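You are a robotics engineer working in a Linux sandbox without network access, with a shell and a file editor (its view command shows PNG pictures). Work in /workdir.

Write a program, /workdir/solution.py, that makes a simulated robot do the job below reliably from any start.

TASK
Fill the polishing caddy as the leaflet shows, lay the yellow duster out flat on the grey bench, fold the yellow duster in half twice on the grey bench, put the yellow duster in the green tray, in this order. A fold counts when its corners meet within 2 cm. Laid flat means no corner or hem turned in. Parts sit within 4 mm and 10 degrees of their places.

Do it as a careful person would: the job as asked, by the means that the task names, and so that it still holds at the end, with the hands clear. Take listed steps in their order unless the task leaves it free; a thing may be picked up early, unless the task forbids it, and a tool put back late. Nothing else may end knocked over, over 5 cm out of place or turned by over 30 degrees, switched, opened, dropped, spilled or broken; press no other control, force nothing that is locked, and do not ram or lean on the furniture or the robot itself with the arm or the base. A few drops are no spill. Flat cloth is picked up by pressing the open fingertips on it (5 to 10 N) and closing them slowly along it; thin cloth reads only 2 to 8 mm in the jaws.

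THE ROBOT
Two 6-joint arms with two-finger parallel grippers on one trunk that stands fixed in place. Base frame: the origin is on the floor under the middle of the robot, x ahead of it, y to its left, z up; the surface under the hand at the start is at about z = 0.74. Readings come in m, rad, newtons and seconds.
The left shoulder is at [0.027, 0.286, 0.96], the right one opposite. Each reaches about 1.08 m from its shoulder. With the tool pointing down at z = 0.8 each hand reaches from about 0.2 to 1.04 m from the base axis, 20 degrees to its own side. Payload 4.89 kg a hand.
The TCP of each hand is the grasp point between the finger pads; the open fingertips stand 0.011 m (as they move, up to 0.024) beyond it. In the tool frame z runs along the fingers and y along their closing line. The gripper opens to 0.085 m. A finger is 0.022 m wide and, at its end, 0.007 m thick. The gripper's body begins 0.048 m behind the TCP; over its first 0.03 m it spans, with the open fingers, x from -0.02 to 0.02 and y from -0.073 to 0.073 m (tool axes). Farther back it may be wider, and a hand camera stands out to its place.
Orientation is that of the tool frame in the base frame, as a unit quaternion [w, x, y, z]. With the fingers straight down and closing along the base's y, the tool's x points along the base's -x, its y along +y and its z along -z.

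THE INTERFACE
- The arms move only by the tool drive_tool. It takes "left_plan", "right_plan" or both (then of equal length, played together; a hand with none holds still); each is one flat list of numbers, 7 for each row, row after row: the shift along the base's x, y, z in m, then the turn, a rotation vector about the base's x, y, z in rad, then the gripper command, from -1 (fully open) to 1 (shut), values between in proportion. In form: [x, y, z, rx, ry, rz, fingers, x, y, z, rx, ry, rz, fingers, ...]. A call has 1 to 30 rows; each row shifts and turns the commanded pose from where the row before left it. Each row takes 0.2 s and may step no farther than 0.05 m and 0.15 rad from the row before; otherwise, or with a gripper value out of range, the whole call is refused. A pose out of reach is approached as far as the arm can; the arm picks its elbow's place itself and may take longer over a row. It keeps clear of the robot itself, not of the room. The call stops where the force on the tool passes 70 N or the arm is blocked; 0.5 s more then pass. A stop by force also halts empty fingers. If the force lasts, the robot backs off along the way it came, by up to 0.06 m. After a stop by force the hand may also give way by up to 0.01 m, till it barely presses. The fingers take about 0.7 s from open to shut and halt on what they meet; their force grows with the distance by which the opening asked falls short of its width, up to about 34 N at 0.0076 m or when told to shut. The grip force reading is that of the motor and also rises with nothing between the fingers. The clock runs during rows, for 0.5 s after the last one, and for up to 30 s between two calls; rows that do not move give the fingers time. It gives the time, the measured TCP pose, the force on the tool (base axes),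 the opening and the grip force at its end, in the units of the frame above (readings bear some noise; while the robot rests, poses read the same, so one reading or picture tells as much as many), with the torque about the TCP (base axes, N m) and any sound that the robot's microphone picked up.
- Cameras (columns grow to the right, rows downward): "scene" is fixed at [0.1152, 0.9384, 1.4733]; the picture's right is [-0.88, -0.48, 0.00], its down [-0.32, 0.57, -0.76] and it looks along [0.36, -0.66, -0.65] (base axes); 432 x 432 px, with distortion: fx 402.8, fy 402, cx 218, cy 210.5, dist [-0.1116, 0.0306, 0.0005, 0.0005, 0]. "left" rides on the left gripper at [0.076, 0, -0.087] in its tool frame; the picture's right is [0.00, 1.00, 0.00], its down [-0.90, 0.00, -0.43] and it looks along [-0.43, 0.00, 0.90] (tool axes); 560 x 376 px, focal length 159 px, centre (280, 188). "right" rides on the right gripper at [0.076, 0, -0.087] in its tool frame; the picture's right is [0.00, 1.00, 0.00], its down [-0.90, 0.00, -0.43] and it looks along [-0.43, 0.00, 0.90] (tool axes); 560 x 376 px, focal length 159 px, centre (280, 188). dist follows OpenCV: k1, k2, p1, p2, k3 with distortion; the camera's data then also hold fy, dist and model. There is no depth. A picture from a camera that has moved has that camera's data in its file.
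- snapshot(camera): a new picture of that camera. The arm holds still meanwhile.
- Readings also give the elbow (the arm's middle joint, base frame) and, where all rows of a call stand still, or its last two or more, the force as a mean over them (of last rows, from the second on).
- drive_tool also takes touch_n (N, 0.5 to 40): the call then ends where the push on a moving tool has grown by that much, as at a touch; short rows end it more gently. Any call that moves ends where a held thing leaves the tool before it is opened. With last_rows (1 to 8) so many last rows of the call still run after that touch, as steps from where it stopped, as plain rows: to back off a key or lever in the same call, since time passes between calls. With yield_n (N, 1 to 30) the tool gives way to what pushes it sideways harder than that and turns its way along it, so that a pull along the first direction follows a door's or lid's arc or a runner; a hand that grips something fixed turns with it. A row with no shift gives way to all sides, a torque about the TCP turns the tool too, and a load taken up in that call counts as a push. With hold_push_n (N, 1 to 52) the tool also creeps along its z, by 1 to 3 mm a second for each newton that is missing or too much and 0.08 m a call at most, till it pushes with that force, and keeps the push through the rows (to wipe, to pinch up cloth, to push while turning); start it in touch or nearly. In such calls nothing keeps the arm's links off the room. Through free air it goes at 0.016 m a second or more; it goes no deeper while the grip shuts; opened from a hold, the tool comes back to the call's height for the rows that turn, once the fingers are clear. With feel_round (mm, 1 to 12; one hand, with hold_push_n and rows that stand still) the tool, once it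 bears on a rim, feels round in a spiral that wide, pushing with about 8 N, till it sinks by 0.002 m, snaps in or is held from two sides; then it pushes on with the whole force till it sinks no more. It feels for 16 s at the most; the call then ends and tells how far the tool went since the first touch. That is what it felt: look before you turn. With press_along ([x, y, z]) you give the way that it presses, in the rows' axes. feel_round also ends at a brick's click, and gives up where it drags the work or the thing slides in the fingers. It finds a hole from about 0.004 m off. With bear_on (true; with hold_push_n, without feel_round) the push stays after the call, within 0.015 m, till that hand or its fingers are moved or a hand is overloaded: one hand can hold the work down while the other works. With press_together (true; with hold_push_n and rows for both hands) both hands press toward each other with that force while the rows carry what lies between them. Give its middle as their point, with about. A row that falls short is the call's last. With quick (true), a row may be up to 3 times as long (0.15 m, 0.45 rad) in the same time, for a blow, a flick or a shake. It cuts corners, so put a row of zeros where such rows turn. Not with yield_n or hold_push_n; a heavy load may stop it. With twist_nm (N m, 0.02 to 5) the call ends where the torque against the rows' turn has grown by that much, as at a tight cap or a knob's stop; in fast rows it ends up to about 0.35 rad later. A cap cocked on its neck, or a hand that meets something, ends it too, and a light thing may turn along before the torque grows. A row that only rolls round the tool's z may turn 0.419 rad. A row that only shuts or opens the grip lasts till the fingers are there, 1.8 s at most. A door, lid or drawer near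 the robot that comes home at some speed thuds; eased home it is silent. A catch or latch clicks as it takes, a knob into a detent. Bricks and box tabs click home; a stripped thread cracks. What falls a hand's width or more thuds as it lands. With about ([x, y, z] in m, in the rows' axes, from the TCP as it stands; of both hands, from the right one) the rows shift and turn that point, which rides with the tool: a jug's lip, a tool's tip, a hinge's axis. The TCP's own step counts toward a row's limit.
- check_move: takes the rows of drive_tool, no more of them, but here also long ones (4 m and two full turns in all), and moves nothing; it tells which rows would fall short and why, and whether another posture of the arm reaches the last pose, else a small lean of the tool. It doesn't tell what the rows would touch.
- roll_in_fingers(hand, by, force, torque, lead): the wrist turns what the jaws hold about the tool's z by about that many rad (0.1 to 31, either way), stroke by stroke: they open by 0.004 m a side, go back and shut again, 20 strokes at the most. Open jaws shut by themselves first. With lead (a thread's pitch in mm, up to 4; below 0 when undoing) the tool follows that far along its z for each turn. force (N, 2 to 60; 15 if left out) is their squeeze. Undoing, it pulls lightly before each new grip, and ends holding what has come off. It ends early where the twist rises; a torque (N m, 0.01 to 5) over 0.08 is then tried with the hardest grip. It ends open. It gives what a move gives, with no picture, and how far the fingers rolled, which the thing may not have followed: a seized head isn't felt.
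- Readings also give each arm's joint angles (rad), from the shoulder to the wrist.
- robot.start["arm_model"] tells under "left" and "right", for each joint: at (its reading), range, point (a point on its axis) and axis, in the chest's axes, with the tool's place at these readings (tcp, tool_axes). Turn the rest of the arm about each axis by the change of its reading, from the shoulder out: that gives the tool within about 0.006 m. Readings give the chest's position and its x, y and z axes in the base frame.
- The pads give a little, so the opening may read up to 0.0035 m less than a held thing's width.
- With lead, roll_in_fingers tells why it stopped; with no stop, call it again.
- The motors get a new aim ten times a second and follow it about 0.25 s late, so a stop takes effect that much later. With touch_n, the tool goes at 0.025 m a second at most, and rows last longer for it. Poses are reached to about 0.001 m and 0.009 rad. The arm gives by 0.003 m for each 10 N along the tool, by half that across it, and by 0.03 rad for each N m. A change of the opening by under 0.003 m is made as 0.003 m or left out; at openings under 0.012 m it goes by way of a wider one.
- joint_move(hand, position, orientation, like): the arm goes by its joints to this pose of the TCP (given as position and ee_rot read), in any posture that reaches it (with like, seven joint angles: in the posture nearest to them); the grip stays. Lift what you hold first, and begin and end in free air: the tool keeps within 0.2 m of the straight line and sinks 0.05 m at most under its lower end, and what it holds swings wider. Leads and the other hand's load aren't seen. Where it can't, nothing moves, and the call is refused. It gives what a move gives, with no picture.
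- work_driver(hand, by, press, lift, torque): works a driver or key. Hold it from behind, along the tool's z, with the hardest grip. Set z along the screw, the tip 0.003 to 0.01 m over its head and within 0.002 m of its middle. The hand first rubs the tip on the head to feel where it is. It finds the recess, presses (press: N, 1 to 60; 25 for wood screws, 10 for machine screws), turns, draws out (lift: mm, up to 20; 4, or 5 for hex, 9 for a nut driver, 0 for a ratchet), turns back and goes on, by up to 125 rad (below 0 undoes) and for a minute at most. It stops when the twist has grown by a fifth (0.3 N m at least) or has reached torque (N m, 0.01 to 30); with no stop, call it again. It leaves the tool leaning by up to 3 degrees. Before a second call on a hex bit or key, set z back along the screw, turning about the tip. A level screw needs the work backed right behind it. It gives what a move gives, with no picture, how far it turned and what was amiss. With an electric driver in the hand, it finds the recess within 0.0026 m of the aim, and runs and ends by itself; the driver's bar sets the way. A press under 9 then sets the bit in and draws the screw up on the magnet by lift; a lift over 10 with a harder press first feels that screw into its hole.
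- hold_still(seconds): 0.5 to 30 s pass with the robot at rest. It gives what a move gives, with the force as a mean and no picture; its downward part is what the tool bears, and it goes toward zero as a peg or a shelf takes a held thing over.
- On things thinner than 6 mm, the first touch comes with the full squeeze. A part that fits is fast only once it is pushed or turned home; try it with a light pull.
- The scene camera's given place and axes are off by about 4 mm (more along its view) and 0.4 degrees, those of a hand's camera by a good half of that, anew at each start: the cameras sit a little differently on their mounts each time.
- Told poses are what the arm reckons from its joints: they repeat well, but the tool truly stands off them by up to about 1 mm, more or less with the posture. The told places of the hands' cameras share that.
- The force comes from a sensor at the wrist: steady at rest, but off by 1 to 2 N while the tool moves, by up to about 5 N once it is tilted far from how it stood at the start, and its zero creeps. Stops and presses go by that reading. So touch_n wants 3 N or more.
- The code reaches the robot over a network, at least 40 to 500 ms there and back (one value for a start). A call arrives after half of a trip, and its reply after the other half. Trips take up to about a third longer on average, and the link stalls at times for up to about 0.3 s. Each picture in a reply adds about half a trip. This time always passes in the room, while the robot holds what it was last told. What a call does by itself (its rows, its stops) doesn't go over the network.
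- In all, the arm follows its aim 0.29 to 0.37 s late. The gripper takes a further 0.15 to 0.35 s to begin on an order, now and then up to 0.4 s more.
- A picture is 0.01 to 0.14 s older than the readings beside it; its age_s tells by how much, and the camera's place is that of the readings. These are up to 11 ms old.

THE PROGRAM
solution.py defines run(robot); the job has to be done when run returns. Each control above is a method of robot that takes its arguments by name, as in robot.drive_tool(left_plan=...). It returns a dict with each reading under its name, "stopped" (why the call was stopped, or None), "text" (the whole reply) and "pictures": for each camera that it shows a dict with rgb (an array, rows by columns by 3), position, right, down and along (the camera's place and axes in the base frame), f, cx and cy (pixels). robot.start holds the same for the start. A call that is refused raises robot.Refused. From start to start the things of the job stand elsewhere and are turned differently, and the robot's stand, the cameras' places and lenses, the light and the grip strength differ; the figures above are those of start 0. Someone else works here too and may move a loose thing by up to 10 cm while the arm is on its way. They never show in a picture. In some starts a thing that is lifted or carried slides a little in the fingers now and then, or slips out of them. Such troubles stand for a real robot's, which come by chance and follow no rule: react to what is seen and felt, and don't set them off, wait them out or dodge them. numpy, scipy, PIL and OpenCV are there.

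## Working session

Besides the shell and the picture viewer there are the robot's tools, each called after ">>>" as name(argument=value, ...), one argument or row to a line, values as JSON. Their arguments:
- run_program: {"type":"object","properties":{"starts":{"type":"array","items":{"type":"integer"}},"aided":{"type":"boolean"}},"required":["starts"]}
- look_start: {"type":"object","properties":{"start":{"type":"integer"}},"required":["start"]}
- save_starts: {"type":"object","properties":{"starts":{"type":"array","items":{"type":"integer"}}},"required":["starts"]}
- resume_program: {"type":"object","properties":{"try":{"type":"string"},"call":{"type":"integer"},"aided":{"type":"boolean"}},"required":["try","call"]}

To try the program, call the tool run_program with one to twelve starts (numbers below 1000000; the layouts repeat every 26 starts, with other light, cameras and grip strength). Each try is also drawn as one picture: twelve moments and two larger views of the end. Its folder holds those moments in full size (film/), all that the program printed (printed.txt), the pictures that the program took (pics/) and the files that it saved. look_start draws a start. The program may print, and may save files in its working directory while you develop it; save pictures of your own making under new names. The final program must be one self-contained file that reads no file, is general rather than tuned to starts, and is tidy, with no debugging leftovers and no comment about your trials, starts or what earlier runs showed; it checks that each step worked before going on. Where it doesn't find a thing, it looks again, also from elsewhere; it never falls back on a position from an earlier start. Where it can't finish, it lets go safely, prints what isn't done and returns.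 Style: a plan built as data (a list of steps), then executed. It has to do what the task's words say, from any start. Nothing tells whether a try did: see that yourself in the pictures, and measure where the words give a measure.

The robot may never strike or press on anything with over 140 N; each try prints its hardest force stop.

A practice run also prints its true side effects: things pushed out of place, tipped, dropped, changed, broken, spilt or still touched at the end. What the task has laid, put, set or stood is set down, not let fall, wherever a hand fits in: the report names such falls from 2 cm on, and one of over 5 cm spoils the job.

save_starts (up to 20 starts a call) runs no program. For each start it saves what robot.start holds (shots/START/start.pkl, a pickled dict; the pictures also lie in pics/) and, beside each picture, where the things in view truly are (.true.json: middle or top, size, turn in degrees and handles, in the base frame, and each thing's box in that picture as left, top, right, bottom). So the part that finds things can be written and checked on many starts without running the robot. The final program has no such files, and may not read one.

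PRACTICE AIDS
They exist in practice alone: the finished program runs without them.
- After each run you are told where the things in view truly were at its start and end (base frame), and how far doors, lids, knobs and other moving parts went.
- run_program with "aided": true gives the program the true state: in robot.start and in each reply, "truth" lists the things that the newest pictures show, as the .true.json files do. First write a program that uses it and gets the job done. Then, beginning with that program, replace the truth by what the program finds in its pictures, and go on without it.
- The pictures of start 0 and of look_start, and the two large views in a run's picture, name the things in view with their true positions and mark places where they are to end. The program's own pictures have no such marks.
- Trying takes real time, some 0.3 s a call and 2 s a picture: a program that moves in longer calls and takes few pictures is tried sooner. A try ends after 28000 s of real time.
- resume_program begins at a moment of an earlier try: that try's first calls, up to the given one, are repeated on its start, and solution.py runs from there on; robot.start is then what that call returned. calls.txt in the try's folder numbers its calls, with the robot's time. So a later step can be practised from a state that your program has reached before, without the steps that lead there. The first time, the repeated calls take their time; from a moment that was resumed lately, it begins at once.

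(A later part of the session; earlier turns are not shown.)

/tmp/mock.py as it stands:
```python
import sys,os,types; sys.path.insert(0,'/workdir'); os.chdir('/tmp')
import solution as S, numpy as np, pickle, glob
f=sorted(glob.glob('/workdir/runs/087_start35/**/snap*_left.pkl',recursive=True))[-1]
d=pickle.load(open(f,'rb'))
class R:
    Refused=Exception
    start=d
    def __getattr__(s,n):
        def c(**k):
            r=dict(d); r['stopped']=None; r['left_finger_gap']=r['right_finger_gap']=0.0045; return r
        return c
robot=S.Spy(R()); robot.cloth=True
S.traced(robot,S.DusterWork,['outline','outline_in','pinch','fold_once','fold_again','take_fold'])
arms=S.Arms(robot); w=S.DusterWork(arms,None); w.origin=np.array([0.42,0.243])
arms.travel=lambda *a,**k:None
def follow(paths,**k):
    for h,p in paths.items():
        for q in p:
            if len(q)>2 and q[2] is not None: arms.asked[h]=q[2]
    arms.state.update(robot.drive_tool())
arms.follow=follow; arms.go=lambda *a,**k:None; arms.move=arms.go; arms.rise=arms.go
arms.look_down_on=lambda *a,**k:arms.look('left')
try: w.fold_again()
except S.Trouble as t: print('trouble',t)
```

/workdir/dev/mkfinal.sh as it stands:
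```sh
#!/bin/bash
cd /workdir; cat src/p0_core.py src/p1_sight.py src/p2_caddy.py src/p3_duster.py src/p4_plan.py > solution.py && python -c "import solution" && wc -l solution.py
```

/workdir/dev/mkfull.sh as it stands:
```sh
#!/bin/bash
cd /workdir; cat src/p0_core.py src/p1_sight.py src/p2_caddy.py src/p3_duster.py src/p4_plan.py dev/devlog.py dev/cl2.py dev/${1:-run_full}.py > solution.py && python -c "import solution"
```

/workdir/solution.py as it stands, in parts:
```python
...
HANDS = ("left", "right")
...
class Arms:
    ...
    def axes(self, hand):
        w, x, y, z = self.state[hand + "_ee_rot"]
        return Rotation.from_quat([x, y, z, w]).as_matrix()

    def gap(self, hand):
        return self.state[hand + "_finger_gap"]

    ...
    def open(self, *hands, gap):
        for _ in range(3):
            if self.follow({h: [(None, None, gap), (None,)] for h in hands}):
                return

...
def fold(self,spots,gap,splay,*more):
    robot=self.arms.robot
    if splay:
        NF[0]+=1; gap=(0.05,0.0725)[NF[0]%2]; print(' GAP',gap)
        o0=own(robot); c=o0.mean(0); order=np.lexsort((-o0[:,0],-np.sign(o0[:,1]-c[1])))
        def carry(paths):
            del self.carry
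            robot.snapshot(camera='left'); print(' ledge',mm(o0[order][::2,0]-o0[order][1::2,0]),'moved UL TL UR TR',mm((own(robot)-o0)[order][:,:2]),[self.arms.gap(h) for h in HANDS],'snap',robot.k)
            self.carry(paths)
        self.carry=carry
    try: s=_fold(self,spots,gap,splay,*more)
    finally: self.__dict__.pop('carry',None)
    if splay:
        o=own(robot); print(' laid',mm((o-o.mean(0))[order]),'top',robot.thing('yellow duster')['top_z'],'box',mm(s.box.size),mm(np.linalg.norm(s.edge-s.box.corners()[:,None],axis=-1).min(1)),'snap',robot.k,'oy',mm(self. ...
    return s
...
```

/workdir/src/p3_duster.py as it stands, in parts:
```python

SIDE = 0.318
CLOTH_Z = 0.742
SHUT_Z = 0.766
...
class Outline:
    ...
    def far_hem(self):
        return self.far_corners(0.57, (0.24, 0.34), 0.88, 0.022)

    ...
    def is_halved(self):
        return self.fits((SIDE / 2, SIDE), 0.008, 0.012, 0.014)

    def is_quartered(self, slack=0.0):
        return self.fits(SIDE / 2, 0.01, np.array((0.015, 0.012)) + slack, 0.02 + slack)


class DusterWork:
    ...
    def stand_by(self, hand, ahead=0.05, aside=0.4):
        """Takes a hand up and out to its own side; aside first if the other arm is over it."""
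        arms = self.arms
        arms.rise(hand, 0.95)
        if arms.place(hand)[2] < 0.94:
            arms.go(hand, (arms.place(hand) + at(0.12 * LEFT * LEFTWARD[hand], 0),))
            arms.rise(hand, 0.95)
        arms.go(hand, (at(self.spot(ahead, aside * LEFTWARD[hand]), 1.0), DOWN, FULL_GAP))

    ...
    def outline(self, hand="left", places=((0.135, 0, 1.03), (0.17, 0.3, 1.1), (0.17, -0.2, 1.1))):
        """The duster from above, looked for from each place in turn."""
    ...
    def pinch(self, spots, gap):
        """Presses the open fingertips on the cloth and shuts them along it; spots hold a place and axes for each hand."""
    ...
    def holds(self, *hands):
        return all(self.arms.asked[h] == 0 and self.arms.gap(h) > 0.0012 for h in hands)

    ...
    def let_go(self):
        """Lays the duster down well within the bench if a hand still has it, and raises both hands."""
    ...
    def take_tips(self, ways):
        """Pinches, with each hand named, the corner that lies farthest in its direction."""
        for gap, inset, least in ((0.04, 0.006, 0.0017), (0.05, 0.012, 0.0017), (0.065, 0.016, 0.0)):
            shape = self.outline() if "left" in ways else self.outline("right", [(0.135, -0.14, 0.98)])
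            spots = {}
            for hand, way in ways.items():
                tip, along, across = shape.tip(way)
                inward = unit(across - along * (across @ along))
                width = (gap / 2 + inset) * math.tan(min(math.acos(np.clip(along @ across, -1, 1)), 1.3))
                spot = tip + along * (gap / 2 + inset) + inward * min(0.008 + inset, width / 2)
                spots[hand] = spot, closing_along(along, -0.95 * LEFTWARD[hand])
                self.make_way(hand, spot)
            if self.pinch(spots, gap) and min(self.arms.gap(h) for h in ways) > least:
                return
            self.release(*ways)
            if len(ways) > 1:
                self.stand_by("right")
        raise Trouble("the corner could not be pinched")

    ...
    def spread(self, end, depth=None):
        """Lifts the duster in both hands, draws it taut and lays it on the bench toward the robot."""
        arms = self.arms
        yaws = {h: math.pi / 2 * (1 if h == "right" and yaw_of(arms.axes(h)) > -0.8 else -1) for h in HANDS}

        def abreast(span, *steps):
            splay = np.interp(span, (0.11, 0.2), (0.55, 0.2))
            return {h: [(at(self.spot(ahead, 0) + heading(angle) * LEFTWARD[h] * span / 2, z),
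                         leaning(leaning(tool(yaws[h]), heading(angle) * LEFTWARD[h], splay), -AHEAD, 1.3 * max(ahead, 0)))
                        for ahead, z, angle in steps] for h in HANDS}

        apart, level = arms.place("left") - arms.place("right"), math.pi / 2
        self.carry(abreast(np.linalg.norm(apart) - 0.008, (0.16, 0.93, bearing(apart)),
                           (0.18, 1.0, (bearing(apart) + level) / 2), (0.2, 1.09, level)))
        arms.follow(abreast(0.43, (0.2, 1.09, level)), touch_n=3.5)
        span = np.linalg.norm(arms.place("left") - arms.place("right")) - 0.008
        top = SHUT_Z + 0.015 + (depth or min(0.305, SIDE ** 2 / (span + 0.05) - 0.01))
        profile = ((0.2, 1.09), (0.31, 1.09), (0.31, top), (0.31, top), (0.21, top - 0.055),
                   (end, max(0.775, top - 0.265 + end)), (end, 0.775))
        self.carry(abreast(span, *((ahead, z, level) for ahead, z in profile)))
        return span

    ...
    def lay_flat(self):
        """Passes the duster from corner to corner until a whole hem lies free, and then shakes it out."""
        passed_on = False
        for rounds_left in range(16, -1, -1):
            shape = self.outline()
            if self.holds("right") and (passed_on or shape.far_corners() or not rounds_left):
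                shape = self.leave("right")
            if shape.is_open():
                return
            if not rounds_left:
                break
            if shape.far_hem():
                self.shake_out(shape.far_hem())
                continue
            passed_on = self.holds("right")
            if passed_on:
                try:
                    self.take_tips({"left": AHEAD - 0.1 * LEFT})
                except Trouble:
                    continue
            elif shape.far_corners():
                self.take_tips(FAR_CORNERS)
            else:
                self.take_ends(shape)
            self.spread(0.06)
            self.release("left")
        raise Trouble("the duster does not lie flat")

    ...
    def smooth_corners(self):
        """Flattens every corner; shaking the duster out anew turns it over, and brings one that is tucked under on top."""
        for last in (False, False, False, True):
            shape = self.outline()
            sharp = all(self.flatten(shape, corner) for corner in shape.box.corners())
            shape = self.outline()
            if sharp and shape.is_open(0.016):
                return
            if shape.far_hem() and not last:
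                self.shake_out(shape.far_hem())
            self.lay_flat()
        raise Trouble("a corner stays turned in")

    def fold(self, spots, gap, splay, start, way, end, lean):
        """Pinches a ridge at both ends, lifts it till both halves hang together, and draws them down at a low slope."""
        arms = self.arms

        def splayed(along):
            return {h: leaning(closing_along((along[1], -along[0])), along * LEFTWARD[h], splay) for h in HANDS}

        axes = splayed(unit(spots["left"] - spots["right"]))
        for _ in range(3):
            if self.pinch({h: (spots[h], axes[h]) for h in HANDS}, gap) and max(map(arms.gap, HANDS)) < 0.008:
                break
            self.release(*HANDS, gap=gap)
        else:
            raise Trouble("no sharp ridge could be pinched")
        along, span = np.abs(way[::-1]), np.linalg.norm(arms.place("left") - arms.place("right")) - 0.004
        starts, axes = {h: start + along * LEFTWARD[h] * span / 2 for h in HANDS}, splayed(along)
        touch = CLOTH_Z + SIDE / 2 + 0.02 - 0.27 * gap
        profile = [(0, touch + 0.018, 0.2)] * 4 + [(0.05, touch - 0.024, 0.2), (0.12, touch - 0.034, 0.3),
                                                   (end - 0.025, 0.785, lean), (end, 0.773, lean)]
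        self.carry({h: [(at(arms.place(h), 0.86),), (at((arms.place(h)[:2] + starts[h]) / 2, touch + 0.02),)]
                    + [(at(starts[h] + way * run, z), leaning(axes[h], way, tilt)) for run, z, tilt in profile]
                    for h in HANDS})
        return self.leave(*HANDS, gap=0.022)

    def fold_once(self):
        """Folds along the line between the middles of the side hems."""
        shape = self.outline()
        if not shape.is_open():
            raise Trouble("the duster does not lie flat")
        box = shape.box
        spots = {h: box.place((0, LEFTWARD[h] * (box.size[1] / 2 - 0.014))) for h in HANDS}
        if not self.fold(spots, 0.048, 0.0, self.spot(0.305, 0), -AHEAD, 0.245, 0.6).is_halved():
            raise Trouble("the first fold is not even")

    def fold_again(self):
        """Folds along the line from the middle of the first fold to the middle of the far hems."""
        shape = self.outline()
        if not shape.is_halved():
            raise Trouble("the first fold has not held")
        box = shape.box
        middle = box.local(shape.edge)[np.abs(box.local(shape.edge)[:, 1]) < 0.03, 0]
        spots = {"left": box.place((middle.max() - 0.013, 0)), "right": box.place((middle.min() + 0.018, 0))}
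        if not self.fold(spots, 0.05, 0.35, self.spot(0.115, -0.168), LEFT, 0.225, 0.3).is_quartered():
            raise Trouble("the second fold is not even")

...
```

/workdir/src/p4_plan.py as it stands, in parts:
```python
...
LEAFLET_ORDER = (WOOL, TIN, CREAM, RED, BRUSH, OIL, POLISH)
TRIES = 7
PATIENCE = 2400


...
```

View /workdir/view/a.png

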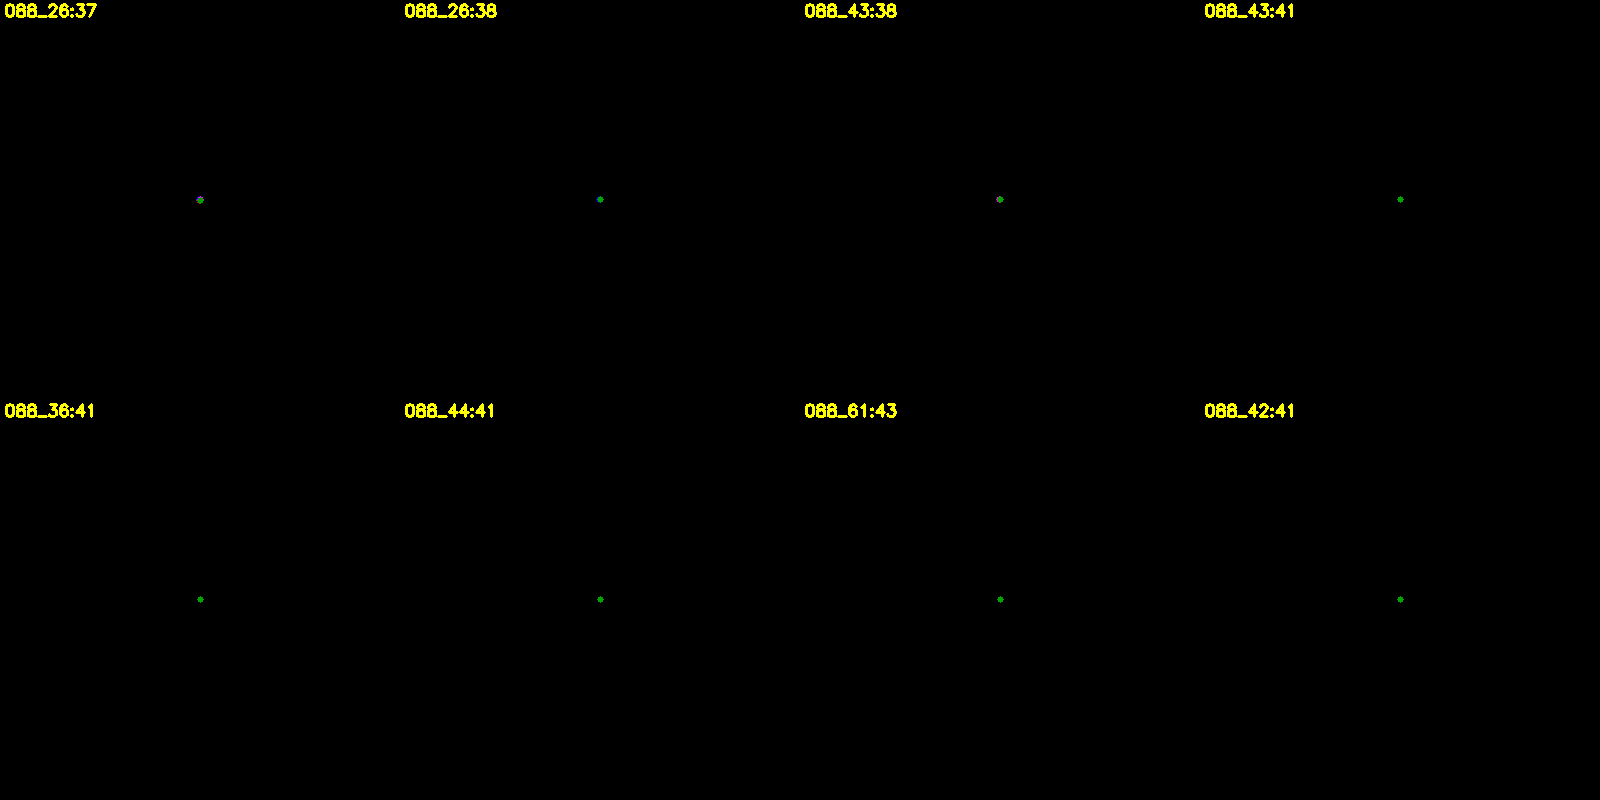

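```bash
cd /workdir; f=$(find runs/088_start53 -name log.txt); sed -n 88,141p $f | cut -c1-300; grep -n "def travel" -A42 src/p0_core.py
```

```text
#59 t=117.1 real=277 drive_tool {'left_plan': 12} left:p=[0.5951, 0.0964, 1.2403] F=[-0.2, -0.3, -0.1] gap=0.0032 gf=42.3
#60 t= real=279 snapshot {'camera': 'right'}  snap022 open=0.15 top=1.231 own=[[0.592, 0.074, 0.987], [0.597, 0.123, 1.22], [0.601, 0.12, 0.97], [0.616, 0.025, 0.875]]
   < hanging_length 0.3616
   > hanging_length
#61 t=120.8 real=294 drive_tool {'left_plan': 12} left:p=[0.5951, 0.0964, 1.2403] F=[-0.1, -0.2, -0.3] gap=0.0032 gf=41.8
#62 t= real=296 snapshot {'camera': 'right'}  snap023 open=0.15 top=1.231 own=[[0.616, 0.088, 0.987], [0.571, 0.105, 1.22], [0.57, 0.105, 0.971], [0.664, 0.1, 0.875]]
   < hanging_length 0.2736
#63 t=127.2 real=320 drive_tool {'left_plan': 25} left:p=[0.5943, 0.3963, 0.898] F=[-0.1, -0.5, 0.1] gap=0.0032 gf=41.4
   < trail 0.3416
   > take_tips
   > outline
#64 t=131.0 real=331 drive_tool {'right_plan': 14} right:p=[0.6551, 0.0569, 0.9804] F=[-0.6, -0.5, 0.2] gap=0.0851 gf=0.1
#65 t= real=333 snapshot {'camera': 'right'}  snap024 open=0.33 top=0.889 own=[[0.597, 0.298, 0.743], [0.595, 0.422, 0.879], [0.583, 0.315, 0.741], [0.631, 0.084, 0.741]]
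   > outline_in
   < outline_in box [0.6102, 0.2812] -0.011 [0.1571, 0.3917] share 0.453 gaps [20, 37, 69, 43] hem False broad False
   < outline box [0.6102, 0.2812] -0.011 [0.1571, 0.3917] share 0.453 gaps [20, 37, 69, 43] hem False broad False
   > pinch
#66 t=134.4 real=342 drive_tool {'right_plan': 10} right:p=[0.6161, 0.1121, 0.7799] F=[-0.5, -0.1, 1.1] gap=0.0397 gf=0.1
#67 t=136.3 real=347 drive_tool {'right_plan': 1, 'touch_n': 4} right:p=[0.6163, 0.1125, 0.7642] F=[-0.5, -0.2, 2.0] gap=0.0397 gf=0.4 STOP stopped in row 1 (right hand): the force on the tool changed by as much as was asked; the commanded pose now l
#68 t=140.6 real=358 drive_tool {'right_plan': 7, 'hold_push_n': 7} right:p=[0.6165, 0.1121, 0.7657] F=[1.1, 0.9, 6.6] gap=0.0024 gf=41.8
#69 t=142.9 real=365 drive_tool {'right_plan': 7} right:p=[0.616, 0.112, 0.7763] F=[-0.2, -0.2, 0.2] gap=0.0024 gf=41.8
   < pinch True 0.0032 0.0024
   > spread
#70 t=149.5 real=394 drive_tool {'left_plan': 28, 'right_plan': 28} left:p=[0.6434, 0.3477, 1.0893] F=[-0.2, 0.0, 0.0] gap=0.0032 gf=41.9 right:p=[0.6447, 0.0445, 1.09] F=[1.3, 1.6, 1.0] gap=0.0024 gf=41.4
#71 t=151.7 real=404 drive_tool {'left_plan': 2, 'right_plan': 2, 'touch_n': 3.5} left:p=[0.6436, 0.3711, 1.0896] F=[0.0, -2.0, 0.9] gap=0.0032 gf=41.6 right:p=[0.6447, 0.022, 1.0901] F=[0.6, 3.7, 0.3] gap=0.0024 gf=42.2 STOP stopped in row 2 (right hand): the force on the tool changed by as much as
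#72 t=157.3 real=428 drive_tool {'left_plan': 23, 'right_plan': 23} left:p=[0.5051, 0.3673, 0.776] F=[-0.5, -1.3, 6.0] gap=0.0032 gf=42.3 right:p=[0.5045, 0.0253, 0.774] F=[0.5, 2.2, 0.8] gap=0.0024 gf=41.5
   < spread 0.3411
#73 t=160.1 real=438 drive_tool {'left_plan': 2} left:p=[0.5049, 0.3671, 0.7771] F=[-0.1, -0.3, 0.4] gap=0.04 gf=0.1
#74 t=162.1 real=443 drive_tool {'left_plan': 5} left:p=[0.5017, 0.3735, 0.8975] F=[0.0, -6.1, -2.3] gap=0.04 gf=0.1
   > outline
#75 t=163.6 real=447 drive_tool {'left_plan': 2} left:p=[0.5014, 0.3718, 0.9484] F=[0.8, -11.2, -6.1] gap=0.04 gf=0.0
#76 t=167.0 real=461 drive_tool {'left_plan': 12} left:p=[0.6557, 0.2001, 1.0315] F=[0.1, -0.2, 0.1] gap=0.0851 gf=0.1
#77 t= real=462 snapshot {'camera': 'left'}  snap025 open=0.17 top=0.767 own=[[0.462, 0.185, 0.619], [0.449, -0.011, 0.435], [0.454, 0.197, 0.573], [0.521, 0.021, 0.741]]
   > outline_in
   < outline_in box [0.4836, 0.0741] 0.0 [0.074, 0.1018] share 0.042 gaps [51, 0, 2, 0] hem False broad False
   < outline box [0.4836, 0.0741] 0.0 [0.074, 0.1018] share 0.042 gaps [51, 0, 2, 0] hem False broad False
   > take_tips
   > outline
#78 t=168.7 real=466 drive_tool {'left_plan': 1} left:p=[0.6557, 0.1964, 1.0304] F=[-0.1, -0.1, 0.0] gap=0.0851 gf=0.1
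#79 t= real=468 snapshot {'camera': 'left'}  snap026 open=0.15 top=0.767 own=[[0.464, 0.186, 0.62], [0.455, -0.02, 0.437], [0.458, 0.198, 0.574], [0.521, 0.021, 0.741]]
   > outline_in
   < outline_in box [0.484, 0.0721] 0.0 [0.0749, 0.0996] share 0.042 gaps [50, 0, 2, 0] hem False broad False
   < outline box [0.484, 0.0721] 0.0 [0.0749, 0.0996] share 0.042 gaps [50, 0, 2, 0] hem False broad False
   !! take_tips  the other hand is in the way
   > outline
#80 t=170.3 real=472 drive_tool {'left_plan': 1} left:p=[0.6556, 0.1964, 1.0292] F=[-0.3, -0.1, 0.0] gap=0.0851 gf=0.0
#81 t= real=473 snapshot {'camera': 'left'}  snap027 open=0.15 top=0.767 own=[[0.464, 0.186, 0.62], [0.45, -0.024, 0.437], [0.46, 0.197, 0.573], [0.521, 0.021, 0.741]]
   > outline_in
   < outline_in box [0.484, 0.0707] 0.0 [0.0748, 0.099] share 0.042 gaps [49, 0, 3, 0] hem False broad False
   < outline box [0.484, 0.0707] 0.0 [0.0748, 0.099] share 0.042 gaps [49, 0, 3, 0] hem False broad False
#82 t=172.8 real=480 drive_tool {'right_plan': 2} right:p=[0.5049, 0.0252, 0.7741] F=[0.7, 0.9, 0.3] gap=0.0403 gf=0.0
#83 t=174.8 real=482 drive_tool {'right_plan': 5} right:p=[0.502, 0.0173, 0.9001] F=[-0.4, -0.4, 0.4] gap=0.0403 gf=0.1
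#84 t=176.2 real=483 drive_tool {'right_plan': 2} right:p=[0.5016, 0.0174, 0.9496] F=[0.1, 0.5, 0.6] gap=0.0403 gf=0.1
#85 t=179.5 real=486 drive_tool {'right_plan': 12} right:p=[0.4945, -0.2036, 0.9998] F=[-0.1, 0.3, 0.2] gap=0.0848 gf=0.1
299:    def travel(self, paths, **options):
300-        """Drives the paths through free air, and has to arrive."""
301-        if not self.follow(paths, **options):
302-            raise Trouble(self.state["stopped"])
303-        for h, path in paths.items():
304-            places = [waypoint[0] for waypoint in path if waypoint[0] is not None]
305-            if places and np.linalg.norm(self.place(h) - places[-1]) > 0.012:
306-                raise Trouble(f"the {h} hand fell short of its aim")
307-
308-    def move(self, hand, *waypoints, **options):
309-        self.travel({hand: waypoints}, **options)
310-
311-    def open(self, *hands, gap):
312-        for _ in range(3):
313-            if self.follow({h: [(None, None, gap), (None,)] for h in hands}):
314-                return
315-
316-    def rise(self, hand, z):
317-        if self.place(hand)[2] < z - 0.005:
318-            self.go(hand, (at(self.place(hand), z),))
319-
320-    def look_down_on(self, hand, xy, z, yaw=0.0, gap=None):
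321-        """A picture with the camera straight over a spot, and the TCP at this height."""
322-        axes = tool(yaw)
323-        self.move(hand, (at(xy[:2] - (axes @ CAMERA)[:2], z), axes, gap))
324-        return self.look(hand)
```

```bash
cd /workdir; for s in 36 44; do grep -B2 "= check_tray" $(find runs/088_start$s -name log.txt) | grep "outline_in box" | cut -c1-130; done
cp src/p3_duster.py dev/p3_run088.py
python - <<'E'
p='src/p3_duster.py'; s=open(p).read()
def rep(a,b):
    global s
    assert s.count(a)==1,a
    s=s.replace(a,b)
rep("0.008, 0.012, 0.014)","0.008, 0.012, 0.018)")
rep("np.array((0.015, 0.012)) + slack, 0.02 + slack)","np.array((0.009, 0.011)) + slack, 0.013 + slack)")
rep('''        profile = ((0.2, 1.09), (0.31, 1.09), (0.31, top), (0.31, top), (0.21, top - 0.055),
                   (end, max(0.775, top - 0.265 + end)), (end, 0.775))
''','''        low = 0.775 if span < 0.335 else 0.795
        profile = ((0.2, 1.09), (0.31, 1.09), (0.31, top), (0.31, top), (0.21, top - 0.055),
                   (end, max(low, top - 0.265 + end)), (end, low))
''')
rep('''            shape = self.outline()
            if self.holds("right") and (passed_on''','''            shape = self.outline()
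            if self.holds("right") and shape.share < 0.15:
                self.let_go()
                shape = self.outline()
            if self.holds("right") and (passed_on''')
rep('''            if not rounds_left:
                break
''','''            if not rounds_left or self.arms.state["time"] > PATIENCE:
                break
''')
rep("def fold(self, spots, gap, splay, start, way, end, lean):","def fold(self, spots, thickness, splay, start, way, end, lean):")
rep('''        arms = self.arms

        def splayed''','''        arms, gap = self.arms, 0.05

        def splayed''')
rep('''            if self.pinch({h: (spots[h], axes[h]) for h in HANDS}, gap) and max(map(arms.gap, HANDS)) < 0.008:
''','''            self.pinch({h: (spots[h], axes[h]) for h in HANDS}, gap)
            if all(thickness < arms.gap(h) < 0.008 for h in HANDS):
''')
rep('"no sharp ridge could be pinched"','"no sharp ridge of all layers could be pinched"')
rep("self.fold(spots, 0.048, 0.0,","self.fold(spots, 0.0012, 0.0,")
rep("self.fold(spots, 0.05, 0.35,","self.fold(spots, 0.003, 0.35,")
rep("        arms, gap = self.arms, 0.05\n","        arms, gap = self.arms, 0.049\n")
rep('''            if shape.far_hem() and not last:
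''','''            if shape.far_hem() and not last and self.arms.state["time"] < PATIENCE:
''')
rep("SIDE = 0.318\n","PATIENCE = 1060\nSIDE = 0.318\n")
open(p,'w').write(s)
p='src/p4_plan.py'; s=open(p).read()
rep("TRIES = 7\nPATIENCE = 2400\n","TRIES = 10\n")
open(p,'w').write(s)
E
grep -h "caddy t" runs/082_start*/printed.txt | tr '\n' ';'; bash dev/mkfinal.sh; python -m pyflakes solution.py 2>&1 | head; grep -n "print(\|truth\|open(" solution.py | grep -v "arms.open\|def open\|is_open"; sed -n 1,12p solution.py
cp solution.py /tmp/final_089.py; bash dev/mkfull.sh run_b2; sed -i 's/NF\[0\]+=1; gap=(0.05,0.0725)\[NF\[0\]%2\]; //' solution.py; python /tmp/mock.py; bash dev/mkfinal.sh; cmp solution.py /tmp/final_089.py
```

```text
   < outline_in box [0.594, 0.6394] -0.041 [0.1627, 0.1679] share 0.261 gaps [5, 5, 3, 6] hem False broad False
   < outline_in box [0.5453, 0.5495] -0.005 [0.1638, 0.169] share 0.263 gaps [6, 6, 4, 5] hem False broad False
caddy t 397 real 638;caddy t 327 real 549;caddy t 332 real 506;caddy t 475 real 755;caddy t 401 real 776;caddy t 455 real 683;caddy t 344 real 557;caddy t 332 real 535;caddy t 411 real 641;caddy t 365 real 604;caddy t 427 real 721;caddy t 327 real 578;1466 solution.py
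python3.13: No module named pyflakes
664:                print(f"{part.name}: {trouble}; trying again")
1441:        print(f"{name}: {trouble}")
1466:    print("Not done: " + "; ".join(undone) + "." if undone else "The job is done.")
"""Fills the polishing caddy, then lays the duster flat, folds it twice and puts it in the tray."""
import collections
import copy
import functools
import itertools
import math

import cv2
import numpy as np
from scipy import ndimage, optimize
from scipy.spatial.transform import Rotation

 GAP 0.003
 pinch [0.0045, 0.0045]
 ledge [3, 2] moved UL TL UR TR [[0, 0], [0, 0], [0, 0], [0, 0]] [0.0045, 0.0045] snap 2
 laid [[3, 160, 1], [0, 158, -1], [0, -159, 1], [-2, -159, -1]] top 0.749 box [160, 320] [4, 4, 4, 7] snap 3 oy [420, 243]
fold_again FAILED t 297 [3, 4]
trouble the second fold is not even
1466 solution.py
```

```bash
cd /workdir; sed -i 's/^PATIENCE = 1060/PATIENCE = 1240/' src/p3_duster.py; bash dev/mkfinal.sh; cp solution.py dev/final_089.py; grep -n "^PATIENCE\|^TRIES" solution.py
```

```text
1466 solution.py
885:PATIENCE = 1240
1411:TRIES = 10
```

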